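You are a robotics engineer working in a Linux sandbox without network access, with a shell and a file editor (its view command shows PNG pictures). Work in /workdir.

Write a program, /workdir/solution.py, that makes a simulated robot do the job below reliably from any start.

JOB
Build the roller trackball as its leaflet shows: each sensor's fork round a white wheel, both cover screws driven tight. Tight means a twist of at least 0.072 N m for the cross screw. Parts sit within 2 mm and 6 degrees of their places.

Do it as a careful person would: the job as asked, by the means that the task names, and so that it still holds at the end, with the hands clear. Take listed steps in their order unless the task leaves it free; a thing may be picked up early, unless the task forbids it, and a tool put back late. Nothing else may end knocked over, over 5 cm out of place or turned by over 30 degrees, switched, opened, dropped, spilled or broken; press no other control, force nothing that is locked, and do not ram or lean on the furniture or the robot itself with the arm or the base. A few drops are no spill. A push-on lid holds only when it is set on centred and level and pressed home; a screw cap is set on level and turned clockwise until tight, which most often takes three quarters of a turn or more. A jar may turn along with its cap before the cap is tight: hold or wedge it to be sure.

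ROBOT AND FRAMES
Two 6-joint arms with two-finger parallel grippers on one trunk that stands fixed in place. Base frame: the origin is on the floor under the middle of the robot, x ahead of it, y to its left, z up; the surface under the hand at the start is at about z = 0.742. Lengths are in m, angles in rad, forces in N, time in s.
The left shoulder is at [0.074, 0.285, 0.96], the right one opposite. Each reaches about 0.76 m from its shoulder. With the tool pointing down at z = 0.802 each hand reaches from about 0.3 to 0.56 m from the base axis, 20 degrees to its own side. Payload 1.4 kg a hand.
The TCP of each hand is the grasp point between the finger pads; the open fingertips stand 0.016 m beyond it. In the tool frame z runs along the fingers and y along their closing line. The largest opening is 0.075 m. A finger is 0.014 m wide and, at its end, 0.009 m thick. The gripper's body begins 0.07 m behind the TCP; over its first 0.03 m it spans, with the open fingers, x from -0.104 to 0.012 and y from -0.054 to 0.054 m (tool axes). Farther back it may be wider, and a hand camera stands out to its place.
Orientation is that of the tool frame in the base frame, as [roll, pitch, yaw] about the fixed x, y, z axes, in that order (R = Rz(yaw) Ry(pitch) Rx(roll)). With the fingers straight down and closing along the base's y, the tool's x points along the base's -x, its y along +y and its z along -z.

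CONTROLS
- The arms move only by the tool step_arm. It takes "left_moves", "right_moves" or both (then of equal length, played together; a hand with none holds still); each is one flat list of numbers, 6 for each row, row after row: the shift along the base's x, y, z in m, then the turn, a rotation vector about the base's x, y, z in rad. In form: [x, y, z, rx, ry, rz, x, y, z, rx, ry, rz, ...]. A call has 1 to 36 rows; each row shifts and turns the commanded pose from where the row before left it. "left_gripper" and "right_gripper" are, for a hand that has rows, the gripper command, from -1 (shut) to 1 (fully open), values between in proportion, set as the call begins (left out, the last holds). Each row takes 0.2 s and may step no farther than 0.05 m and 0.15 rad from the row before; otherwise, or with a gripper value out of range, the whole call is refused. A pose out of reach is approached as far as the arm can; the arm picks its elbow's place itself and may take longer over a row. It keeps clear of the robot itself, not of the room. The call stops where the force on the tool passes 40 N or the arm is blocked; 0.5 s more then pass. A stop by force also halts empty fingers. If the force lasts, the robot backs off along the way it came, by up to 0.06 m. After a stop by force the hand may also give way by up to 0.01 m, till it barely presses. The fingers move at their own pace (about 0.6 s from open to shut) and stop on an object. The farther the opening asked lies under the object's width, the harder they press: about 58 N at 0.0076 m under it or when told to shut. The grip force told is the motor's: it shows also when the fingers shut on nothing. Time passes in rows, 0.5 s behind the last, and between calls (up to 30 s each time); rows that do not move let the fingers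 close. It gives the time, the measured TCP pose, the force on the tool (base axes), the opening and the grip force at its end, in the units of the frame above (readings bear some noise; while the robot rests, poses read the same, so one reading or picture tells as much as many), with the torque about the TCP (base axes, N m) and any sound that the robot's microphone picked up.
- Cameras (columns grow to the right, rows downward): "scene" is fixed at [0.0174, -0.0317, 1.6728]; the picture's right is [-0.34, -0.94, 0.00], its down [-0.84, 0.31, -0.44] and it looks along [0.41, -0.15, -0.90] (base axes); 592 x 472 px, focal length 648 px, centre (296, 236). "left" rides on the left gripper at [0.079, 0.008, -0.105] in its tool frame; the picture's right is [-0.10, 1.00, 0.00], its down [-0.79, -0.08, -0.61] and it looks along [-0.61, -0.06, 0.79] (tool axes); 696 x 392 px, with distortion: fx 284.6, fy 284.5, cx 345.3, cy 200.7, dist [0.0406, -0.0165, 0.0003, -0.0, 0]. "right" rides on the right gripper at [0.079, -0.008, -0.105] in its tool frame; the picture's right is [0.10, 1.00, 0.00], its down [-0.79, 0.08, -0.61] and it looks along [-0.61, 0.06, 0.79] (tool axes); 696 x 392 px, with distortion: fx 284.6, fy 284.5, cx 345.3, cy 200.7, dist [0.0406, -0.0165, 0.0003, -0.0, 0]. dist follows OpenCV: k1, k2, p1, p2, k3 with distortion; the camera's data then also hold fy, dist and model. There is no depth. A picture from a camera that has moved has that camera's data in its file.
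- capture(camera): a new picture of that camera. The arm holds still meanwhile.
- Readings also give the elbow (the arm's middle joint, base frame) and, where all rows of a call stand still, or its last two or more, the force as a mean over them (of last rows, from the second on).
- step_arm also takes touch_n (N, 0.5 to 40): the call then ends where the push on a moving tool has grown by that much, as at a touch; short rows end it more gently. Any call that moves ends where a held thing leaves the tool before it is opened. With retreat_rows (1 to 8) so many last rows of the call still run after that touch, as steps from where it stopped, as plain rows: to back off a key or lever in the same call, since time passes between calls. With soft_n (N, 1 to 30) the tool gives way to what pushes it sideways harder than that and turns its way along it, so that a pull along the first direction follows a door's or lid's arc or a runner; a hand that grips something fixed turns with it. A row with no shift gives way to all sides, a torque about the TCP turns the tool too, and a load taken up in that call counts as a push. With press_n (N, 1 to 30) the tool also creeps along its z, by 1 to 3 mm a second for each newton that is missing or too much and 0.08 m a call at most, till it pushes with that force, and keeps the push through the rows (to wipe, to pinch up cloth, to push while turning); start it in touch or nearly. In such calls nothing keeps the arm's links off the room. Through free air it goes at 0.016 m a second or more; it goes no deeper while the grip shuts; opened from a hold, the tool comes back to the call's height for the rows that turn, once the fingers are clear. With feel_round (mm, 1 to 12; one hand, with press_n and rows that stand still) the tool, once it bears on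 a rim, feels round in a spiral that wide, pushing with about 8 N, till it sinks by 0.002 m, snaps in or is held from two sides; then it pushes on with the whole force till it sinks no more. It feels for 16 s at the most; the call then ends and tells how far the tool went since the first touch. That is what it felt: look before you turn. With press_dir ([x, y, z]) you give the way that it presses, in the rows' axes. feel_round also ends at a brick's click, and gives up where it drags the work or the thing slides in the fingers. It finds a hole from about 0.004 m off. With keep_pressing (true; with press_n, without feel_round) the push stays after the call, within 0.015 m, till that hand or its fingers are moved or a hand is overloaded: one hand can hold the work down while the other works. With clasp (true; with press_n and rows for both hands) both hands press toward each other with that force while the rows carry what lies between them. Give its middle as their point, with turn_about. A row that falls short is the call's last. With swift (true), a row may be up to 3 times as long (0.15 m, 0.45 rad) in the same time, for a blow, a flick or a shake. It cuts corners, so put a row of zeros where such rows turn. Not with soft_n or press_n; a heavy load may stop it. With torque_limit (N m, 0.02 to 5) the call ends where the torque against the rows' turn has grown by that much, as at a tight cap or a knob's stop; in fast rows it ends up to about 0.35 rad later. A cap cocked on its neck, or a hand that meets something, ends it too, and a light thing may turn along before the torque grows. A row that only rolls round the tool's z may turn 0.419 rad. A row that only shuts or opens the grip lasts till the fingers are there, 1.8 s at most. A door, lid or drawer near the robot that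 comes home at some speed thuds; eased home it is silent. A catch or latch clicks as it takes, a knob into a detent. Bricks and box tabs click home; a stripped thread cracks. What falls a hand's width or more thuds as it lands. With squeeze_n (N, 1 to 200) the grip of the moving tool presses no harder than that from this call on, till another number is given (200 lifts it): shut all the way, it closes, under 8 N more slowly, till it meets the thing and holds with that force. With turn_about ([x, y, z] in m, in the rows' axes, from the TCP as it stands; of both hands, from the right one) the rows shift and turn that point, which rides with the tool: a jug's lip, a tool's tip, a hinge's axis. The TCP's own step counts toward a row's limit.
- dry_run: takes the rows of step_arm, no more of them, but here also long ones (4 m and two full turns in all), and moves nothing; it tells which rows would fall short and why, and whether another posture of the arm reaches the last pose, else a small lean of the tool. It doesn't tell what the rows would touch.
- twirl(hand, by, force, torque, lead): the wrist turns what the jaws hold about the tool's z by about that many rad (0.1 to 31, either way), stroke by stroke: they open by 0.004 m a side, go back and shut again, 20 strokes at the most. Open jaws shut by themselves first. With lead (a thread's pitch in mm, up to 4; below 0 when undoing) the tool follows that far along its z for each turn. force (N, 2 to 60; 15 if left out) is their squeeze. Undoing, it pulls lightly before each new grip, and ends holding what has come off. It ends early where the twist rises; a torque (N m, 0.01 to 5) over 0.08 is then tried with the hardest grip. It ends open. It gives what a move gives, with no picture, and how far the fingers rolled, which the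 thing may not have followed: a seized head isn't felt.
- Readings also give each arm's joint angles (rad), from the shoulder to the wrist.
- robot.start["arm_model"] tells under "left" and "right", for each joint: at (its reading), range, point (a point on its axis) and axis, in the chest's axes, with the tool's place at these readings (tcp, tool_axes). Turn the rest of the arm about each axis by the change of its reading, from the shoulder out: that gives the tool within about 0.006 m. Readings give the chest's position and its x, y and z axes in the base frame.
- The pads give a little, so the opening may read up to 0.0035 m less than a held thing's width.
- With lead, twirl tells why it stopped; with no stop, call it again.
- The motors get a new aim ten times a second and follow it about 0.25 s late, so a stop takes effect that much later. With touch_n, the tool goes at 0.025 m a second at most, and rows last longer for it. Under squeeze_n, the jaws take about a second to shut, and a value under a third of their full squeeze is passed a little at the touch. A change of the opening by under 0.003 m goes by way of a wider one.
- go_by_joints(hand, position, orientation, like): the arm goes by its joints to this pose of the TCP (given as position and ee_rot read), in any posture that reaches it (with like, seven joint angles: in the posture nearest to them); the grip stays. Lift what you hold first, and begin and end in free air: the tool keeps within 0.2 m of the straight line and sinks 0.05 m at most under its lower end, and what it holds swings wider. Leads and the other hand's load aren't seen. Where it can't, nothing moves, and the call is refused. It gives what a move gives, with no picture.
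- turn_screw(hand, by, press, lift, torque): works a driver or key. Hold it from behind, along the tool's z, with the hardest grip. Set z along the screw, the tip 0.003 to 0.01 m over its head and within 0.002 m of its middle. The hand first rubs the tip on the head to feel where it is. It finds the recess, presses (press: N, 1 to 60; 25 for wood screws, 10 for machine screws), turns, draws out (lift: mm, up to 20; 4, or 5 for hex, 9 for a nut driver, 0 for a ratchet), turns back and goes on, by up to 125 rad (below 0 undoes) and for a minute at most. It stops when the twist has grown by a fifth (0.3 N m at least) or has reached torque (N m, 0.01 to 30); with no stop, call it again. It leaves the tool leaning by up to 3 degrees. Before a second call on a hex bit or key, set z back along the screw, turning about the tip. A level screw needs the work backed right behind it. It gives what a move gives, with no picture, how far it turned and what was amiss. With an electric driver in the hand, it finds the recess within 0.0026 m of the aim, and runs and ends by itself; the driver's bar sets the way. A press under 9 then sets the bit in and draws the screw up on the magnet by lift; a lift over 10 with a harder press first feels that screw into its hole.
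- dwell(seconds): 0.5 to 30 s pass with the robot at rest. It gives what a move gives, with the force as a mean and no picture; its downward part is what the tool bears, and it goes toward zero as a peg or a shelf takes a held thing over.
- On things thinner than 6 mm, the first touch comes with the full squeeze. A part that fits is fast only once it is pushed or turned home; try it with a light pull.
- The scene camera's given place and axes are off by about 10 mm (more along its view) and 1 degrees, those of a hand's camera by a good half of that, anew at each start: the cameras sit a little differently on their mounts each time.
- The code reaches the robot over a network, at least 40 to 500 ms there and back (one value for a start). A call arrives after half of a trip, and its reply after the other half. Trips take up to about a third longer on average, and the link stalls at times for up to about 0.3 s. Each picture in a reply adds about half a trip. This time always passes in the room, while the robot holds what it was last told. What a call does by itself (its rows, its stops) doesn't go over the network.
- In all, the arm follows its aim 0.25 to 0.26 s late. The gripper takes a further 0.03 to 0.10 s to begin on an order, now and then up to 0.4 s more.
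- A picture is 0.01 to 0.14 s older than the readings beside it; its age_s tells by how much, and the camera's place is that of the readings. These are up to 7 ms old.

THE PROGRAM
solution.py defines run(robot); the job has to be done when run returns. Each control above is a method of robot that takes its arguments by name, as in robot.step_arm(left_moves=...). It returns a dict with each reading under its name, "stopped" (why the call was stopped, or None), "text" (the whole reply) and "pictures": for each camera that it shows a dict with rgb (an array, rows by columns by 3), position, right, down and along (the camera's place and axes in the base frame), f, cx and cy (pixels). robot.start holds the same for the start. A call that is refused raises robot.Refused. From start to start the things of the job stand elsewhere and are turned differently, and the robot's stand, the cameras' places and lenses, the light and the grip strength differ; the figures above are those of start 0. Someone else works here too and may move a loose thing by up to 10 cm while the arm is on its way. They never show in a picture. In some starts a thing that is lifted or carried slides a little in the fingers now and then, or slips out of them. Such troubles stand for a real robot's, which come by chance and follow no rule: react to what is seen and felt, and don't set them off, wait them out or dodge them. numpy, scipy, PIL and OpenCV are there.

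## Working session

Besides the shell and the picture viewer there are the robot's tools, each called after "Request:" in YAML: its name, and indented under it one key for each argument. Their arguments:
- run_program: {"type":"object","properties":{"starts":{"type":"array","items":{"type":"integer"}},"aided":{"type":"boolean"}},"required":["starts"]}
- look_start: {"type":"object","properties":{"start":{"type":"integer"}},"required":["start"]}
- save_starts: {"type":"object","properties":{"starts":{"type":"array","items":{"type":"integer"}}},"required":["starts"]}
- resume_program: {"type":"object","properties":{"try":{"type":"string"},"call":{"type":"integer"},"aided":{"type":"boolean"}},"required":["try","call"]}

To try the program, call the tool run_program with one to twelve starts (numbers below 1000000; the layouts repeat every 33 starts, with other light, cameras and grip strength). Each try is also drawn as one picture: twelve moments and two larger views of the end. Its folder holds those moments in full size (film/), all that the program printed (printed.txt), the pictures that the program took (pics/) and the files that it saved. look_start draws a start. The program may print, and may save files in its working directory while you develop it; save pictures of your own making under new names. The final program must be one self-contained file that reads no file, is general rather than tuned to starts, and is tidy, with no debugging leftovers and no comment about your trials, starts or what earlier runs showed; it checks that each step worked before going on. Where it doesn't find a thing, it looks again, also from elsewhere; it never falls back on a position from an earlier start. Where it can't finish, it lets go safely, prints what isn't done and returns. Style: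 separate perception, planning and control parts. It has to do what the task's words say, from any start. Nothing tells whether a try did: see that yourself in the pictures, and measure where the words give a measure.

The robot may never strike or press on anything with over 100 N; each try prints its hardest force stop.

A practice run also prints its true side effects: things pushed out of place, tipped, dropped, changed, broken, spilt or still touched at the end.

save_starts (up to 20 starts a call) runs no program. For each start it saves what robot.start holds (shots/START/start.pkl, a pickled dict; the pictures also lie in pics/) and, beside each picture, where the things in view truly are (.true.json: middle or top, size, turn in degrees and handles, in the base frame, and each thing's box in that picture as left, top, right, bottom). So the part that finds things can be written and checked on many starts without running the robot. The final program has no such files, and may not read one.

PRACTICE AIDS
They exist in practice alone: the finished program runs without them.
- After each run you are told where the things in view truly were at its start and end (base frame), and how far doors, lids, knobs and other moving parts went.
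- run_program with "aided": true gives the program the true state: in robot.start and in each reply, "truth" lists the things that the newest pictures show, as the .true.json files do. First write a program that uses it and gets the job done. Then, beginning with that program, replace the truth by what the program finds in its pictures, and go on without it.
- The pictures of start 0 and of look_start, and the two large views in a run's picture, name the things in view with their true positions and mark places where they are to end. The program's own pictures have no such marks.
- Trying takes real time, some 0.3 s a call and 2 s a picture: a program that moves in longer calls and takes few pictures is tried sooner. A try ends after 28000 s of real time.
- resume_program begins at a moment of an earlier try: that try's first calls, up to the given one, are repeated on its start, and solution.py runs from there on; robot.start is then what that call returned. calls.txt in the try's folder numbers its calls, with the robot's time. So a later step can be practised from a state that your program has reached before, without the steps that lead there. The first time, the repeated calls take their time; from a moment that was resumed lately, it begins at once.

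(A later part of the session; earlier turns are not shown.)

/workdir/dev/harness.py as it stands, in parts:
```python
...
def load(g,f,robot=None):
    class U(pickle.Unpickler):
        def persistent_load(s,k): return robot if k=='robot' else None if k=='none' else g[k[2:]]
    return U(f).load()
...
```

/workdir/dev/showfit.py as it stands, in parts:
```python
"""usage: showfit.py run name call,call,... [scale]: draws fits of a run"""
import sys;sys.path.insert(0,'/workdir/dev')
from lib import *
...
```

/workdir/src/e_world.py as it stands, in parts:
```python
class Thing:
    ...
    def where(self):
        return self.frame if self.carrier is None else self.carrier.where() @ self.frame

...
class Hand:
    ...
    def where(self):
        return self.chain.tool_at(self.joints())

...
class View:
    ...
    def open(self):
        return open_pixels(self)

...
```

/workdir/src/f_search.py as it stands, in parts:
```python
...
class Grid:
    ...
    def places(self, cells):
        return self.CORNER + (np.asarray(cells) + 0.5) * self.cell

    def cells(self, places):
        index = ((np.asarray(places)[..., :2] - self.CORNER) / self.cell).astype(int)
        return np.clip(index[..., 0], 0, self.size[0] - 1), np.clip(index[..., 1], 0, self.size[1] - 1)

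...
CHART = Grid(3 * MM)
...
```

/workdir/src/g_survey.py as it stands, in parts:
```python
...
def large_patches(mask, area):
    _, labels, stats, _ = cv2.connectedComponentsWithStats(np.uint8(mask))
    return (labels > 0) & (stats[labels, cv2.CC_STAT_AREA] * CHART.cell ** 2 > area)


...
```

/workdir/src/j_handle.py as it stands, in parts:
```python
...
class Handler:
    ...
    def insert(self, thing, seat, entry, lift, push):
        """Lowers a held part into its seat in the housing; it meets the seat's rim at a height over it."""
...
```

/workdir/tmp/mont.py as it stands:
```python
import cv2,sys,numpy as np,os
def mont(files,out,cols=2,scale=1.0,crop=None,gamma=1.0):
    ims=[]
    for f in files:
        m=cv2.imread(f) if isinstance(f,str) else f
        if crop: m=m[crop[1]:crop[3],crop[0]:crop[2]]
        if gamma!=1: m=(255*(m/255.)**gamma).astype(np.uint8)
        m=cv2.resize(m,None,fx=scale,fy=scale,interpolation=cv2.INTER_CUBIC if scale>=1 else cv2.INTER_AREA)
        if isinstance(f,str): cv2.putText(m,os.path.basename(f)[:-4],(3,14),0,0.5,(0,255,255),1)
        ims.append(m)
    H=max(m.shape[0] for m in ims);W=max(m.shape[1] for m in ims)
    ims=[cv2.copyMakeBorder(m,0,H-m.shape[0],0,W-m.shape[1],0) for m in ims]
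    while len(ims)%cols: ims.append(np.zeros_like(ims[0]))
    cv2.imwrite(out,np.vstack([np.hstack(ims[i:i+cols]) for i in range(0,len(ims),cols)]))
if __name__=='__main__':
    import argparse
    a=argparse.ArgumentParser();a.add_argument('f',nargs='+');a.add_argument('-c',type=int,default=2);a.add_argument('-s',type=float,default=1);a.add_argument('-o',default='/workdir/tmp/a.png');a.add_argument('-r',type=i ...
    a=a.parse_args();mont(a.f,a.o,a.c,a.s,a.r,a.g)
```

View /workdir/tmp/v.png

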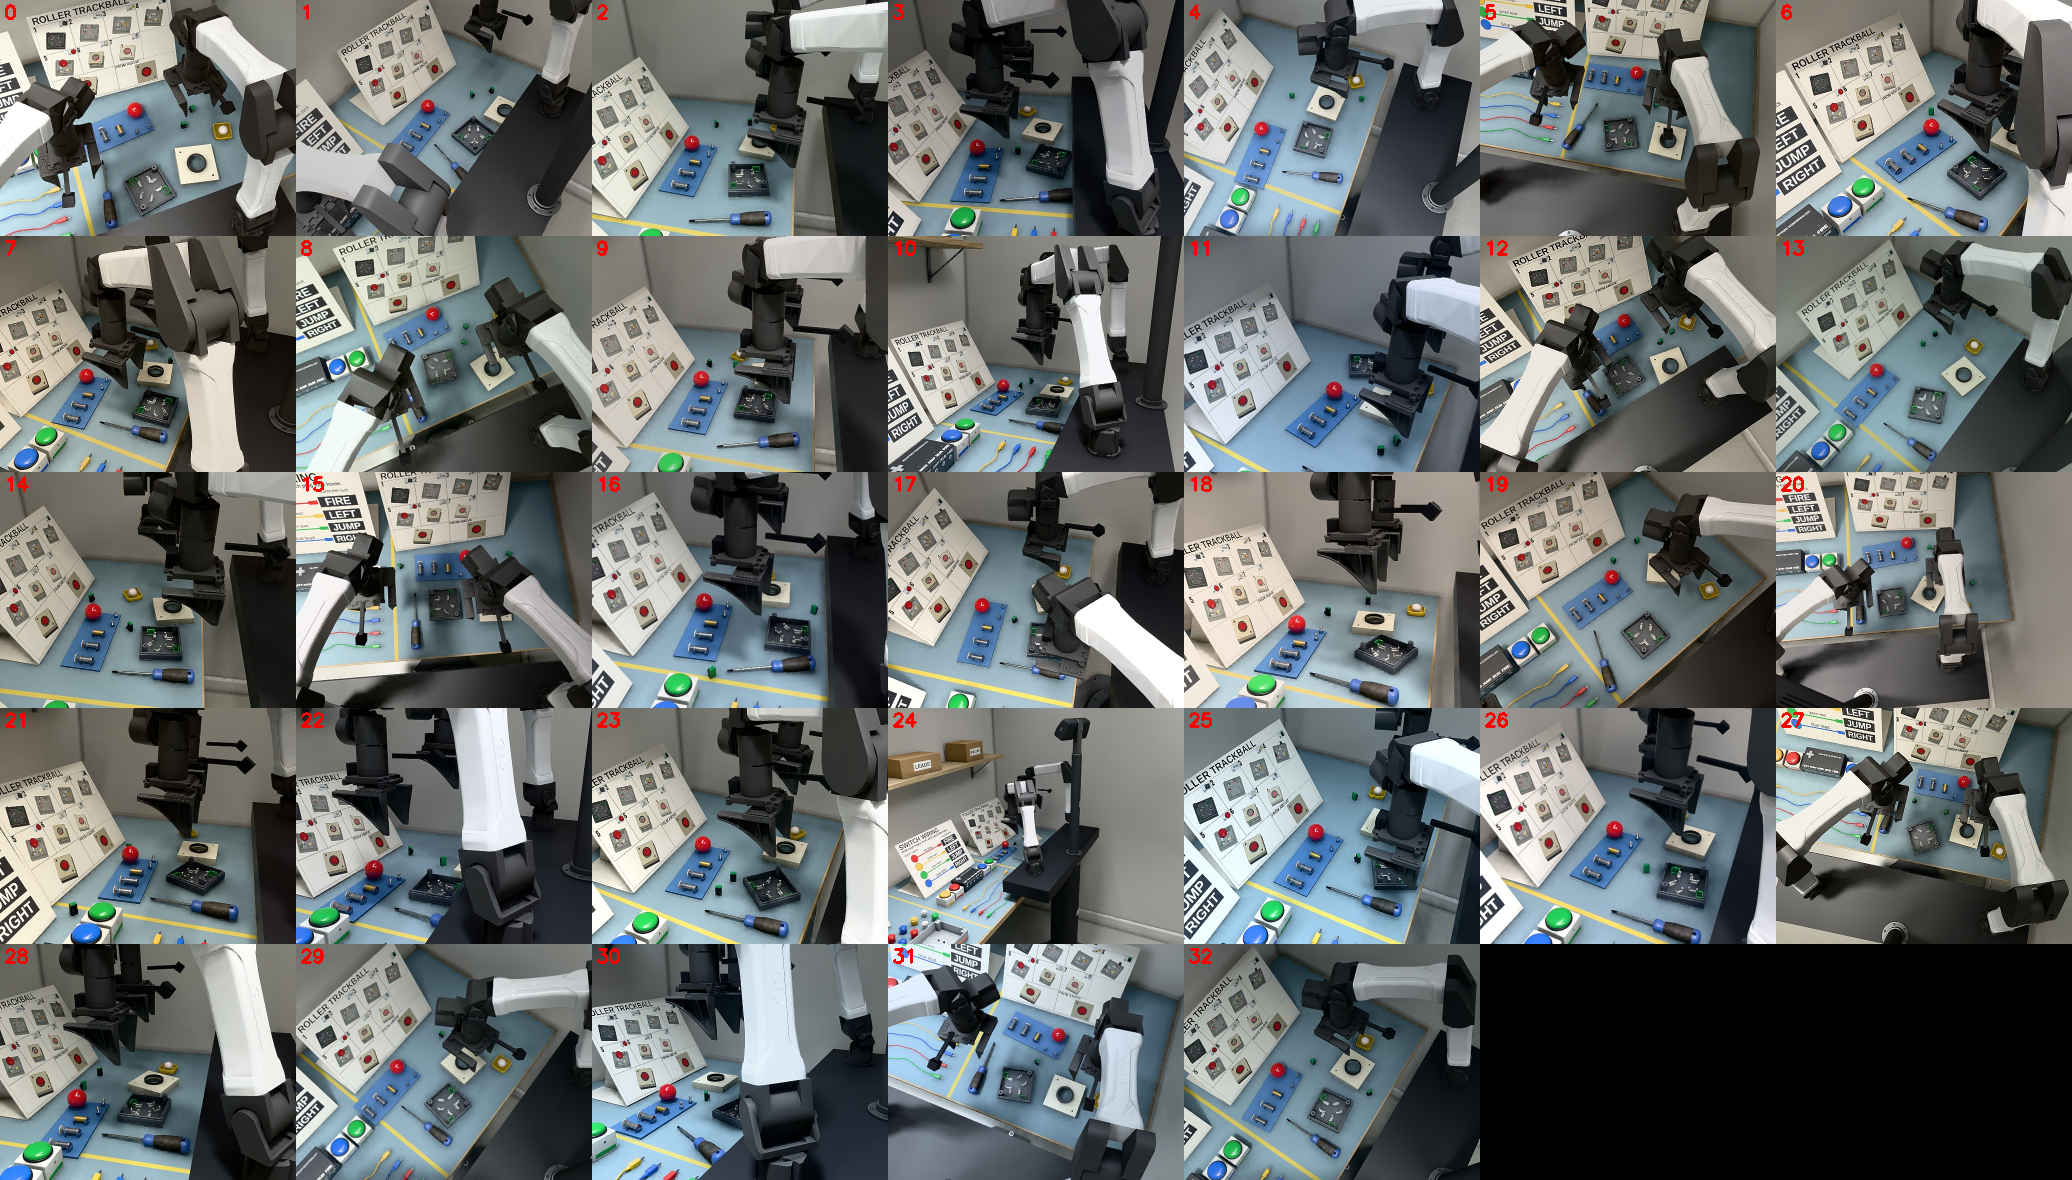

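```bash
cd /workdir && cat dev/lib.py dev/showfit.py | head -70; cat > tmp/t50.py <<'E'
import sys;sys.path.insert(0,'/workdir/dev')
from lib import *
import lib,harness,glob
g=vars(lib)
ims=[]
for f in sorted(glob.glob('/workdir/runs/03[67]_start*/ck_1_*.pkl')):
    job=harness.load(g,open(f,'rb'));S=job.survey
    P=CHART.places(np.indices(CHART.size).transpose(1,2,0))
    b=large_patches(S.bare,0.01)
    e=[P[r][b[r]][:,1].min() if b[r].any() else 0 for r in CHART.cells([(x,0) for x in (.22,.3,.4,.5,.6)])[0]]
    print(f.split('/')[3],np.round(e,3),[ (n,t.where()[:2,3].round(2).tolist()) for n,t in job.things.items() if n.startswith('sensor')])
    im=np.dstack([S.bare*200,S.bare*120,S.heights/.27*255]).astype(np.uint8)[::-1,::-1].copy()
    cv2.putText(im,f.split('/')[3][4:],(4,18),0,.6,(255,255,255),2);ims.append(im)
ims+=[ims[0]*0]*(-len(ims)%4)
cv2.imwrite('/workdir/tmp/v.png',np.vstack([np.hstack(ims[i:i+4]) for i in range(0,len(ims),4)]))
c=job.world.hands['right'].chain;print(c.knuckle,c.wrist,c.links,c.shoulder,c.limits)
E
OMP_NUM_THREADS=1 python tmp/t50.py
```

```text
import sys,glob,pickle,json,os
sys.path.insert(0,'/workdir/tmp')
from mont import mont
for _f in sorted(glob.glob('/workdir/src/[a-y]_*.py')): exec(compile(open(_f).read(),_f,'exec'))
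np.set_printoptions(precision=2,suppress=True,linewidth=200)
def shot(s): return pickle.load(open(f'/workdir/shots/{s}/start.pkl','rb'))
def truths(s):
    T={}
    for c in ('scene','left','right'):
        for t in json.load(open(f'/workdir/shots/{s}/pics/000_{c}.true.json'))['things']: T[(t['name'],tuple(t['centre']))]=t
    return list(T.values())
def rpose(r,h): return pose(r[h+'_position'],Rotation.from_euler('xyz',r[h+'_ee_rot']).as_matrix())
def draw(pic,items,scale=3,roi=None,gamma=0.7,show=None):
    im=(255*np.clip(pic.rgb[:,:,::-1],0,1)**gamma).astype(np.uint8)
    E=[Edges(pic,s,f,[(a,b) for a,b,*_ in items if b is not f],u[0] if u else f[:3,2]) for s,f,*u in items[:show]]
    if roi is None:
        px=E[0].pixels;roi=[*np.maximum(px.min(0)-8,0).astype(int),*(px.max(0)+8).astype(int)]
    im=cv2.resize(im[roi[1]:roi[3],roi[0]:roi[2]],None,fx=scale,fy=scale,interpolation=cv2.INTER_CUBIC)
    for e in E:
        if len(e.index)==0: continue
        e.search(1.5,0)
        for p,w,o in zip(e.pixels,e.weights,e.offsets):
            c=(0,0,255) if w>0.4 and abs(o)<0.8 else (255,0,255)
            cv2.circle(im,tuple(np.rint(((p-roi[:2]+0.5)*scale-0.5)*16).astype(int)),(8 if scale<2 else 16) if scale<5 else 24,c,-1,cv2.LINE_AA,4)
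    return im
"""usage: showfit.py run name call,call,... [scale]: draws fits of a run"""
import sys;sys.path.insert(0,'/workdir/dev')
from lib import *
import harness
def loadrun(run):
    g=globals();F=harness.load(g,open(f'/workdir/runs/{run}/fits.pkl','rb'));S,L=pickle.load(open(f'/workdir/runs/{run}/log.pkl','rb'))
    P={c:r['pictures'] for c,n,k,r in L if n=='capture'}
    def pic(f):
        d=dict(P[f['call']][f['hand']]);d['rgb']=cv2.imdecode(d['rgb'],1);return Picture(d,f['gain'])
    def bodies(f): return [(jaws(round(x[1]*2)/2) if isinstance(x,tuple) else x,y) for x,y in f['bodies']]
    return F,pic,bodies,L
def show(run,sel,scale=5,out='/workdir/tmp/v.png',pad=14,cols=4,plain=False):
    F,pic,bodies,L=loadrun(run);ims=[]
    for name,c in sel:
        for f in F:
            if f['call']==c and f['name'].startswith(name):
                p=pic(f);px=p.project(apply(f['frame'],f['shape'].corners));roi=[*np.maximum(px.min(0)-pad,0).astype(int),*(px.max(0)+pad).astype(int)]
                s=min(scale,420/max(roi[2]-roi[0],roi[3]-roi[1]))
                for n in ((0,1) if plain else (1,)):
                    im=draw(p,[(f['shape'],f['frame'],f['up'])]+bodies(f),s,roi,show=n) if n else cv2.resize((255*np.clip(p.rgb[roi[1]:roi[3],roi[0]:roi[2],::-1],0,1)**.7).astype(np.uint8),None,fx=s,fy=s,interpolation=cv2.INTER_CUBIC)
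                    cv2.putText(im,f'#{c}',(2,14),0,.5,(0,255,255),1);ims.append(im)
                break
    h=max(i.shape[0] for i in ims);w=max(i.shape[1] for i in ims);cols=min(cols,len(ims));rows=-(-len(ims)//cols);M=np.zeros((rows*h,cols*w,3),np.uint8)
    for k,i in enumerate(ims): M[k//cols*h:k//cols*h+i.shape[0],k%cols*w:k%cols*w+i.shape[1]]=i
    cv2.imwrite(out,M)
if __name__=='__main__':
    show(sys.argv[1],[(sys.argv[2],int(c)) for c in sys.argv[3].split(',')],plain=len(sys.argv)>4)
036_start0 [-0.59 -0.59 -0.59 -0.59 -0.59] [('sensor 1', [0.44, -0.35]), ('sensor 2', [0.4, -0.3])]
036_start1 [-0.58 -0.58 -0.58 -0.58 -0.58] [('sensor 1', [0.36, -0.3]), ('sensor 2', [0.3, -0.37])]
036_start10 [-0.53 -0.53 -0.53 -0.53 -0.52] [('sensor 1', [0.44, -0.33]), ('sensor 2', [0.46, -0.26])]
036_start2 [ 0.   -0.54 -0.54 -0.54 -0.53] [('sensor 1', [0.44, -0.37]), ('sensor 2', [0.56, -0.34])]
036_start3 [-0.49 -0.49 -0.49 -0.5  -0.5 ] [('sensor 1', [0.43, -0.2]), ('sensor 2', [0.34, -0.07])]
036_start5 [-0.53 -0.53 -0.53 -0.53 -0.53] [('sensor 1', [0.46, -0.18]), ('sensor 2', [0.49, -0.21])]
036_start8 [-0.58 -0.58 -0.58 -0.58 -0.58] [('sensor 1', [0.43, -0.22]), ('sensor 2', [0.48, -0.25])]
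036_start9 [-0.26 -0.58 -0.58 -0.58 -0.57] [('sensor 1', [0.49, -0.31]), ('sensor 2', [0.58, -0.3])]
037_start11 [ 0.   -0.49 -0.48 -0.48 -0.48] [('sensor 1', [0.32, -0.07]), ('sensor 2', [0.35, -0.02])]
037_start19 [-0.49 -0.49 -0.49 -0.49 -0.49] [('sensor 1', [0.59, -0.25]), ('sensor 2', [0.59, -0.13])]
037_start21 [-0.49 -0.49 -0.49 -0.49 -0.49] [('sensor 1', [0.54, -0.16]), ('sensor 2', [0.55, 0.18])]
037_start24 [-0.54 -0.54 -0.54 -0.54 -0.54] [('sensor 1', [0.43, -0.17]), ('sensor 2', [0.21, -0.26])]
037_start6 [-0.49 -0.49 -0.49 -0.49 -0.49] [('sensor 1', [0.46, -0.25]), ('sensor 2', [0.58, -0.14])]
[0.   0.07] [-0.04 -0.   -0.17] [0.26 0.25] [0.02 0.96] [[-2.58  3.02]
 [-1.54  2.06]
 [ 0.44  3.05]
 [-1.54  1.54]
 [ 0.03  3.11]
 [-2.06  2.06]]
```

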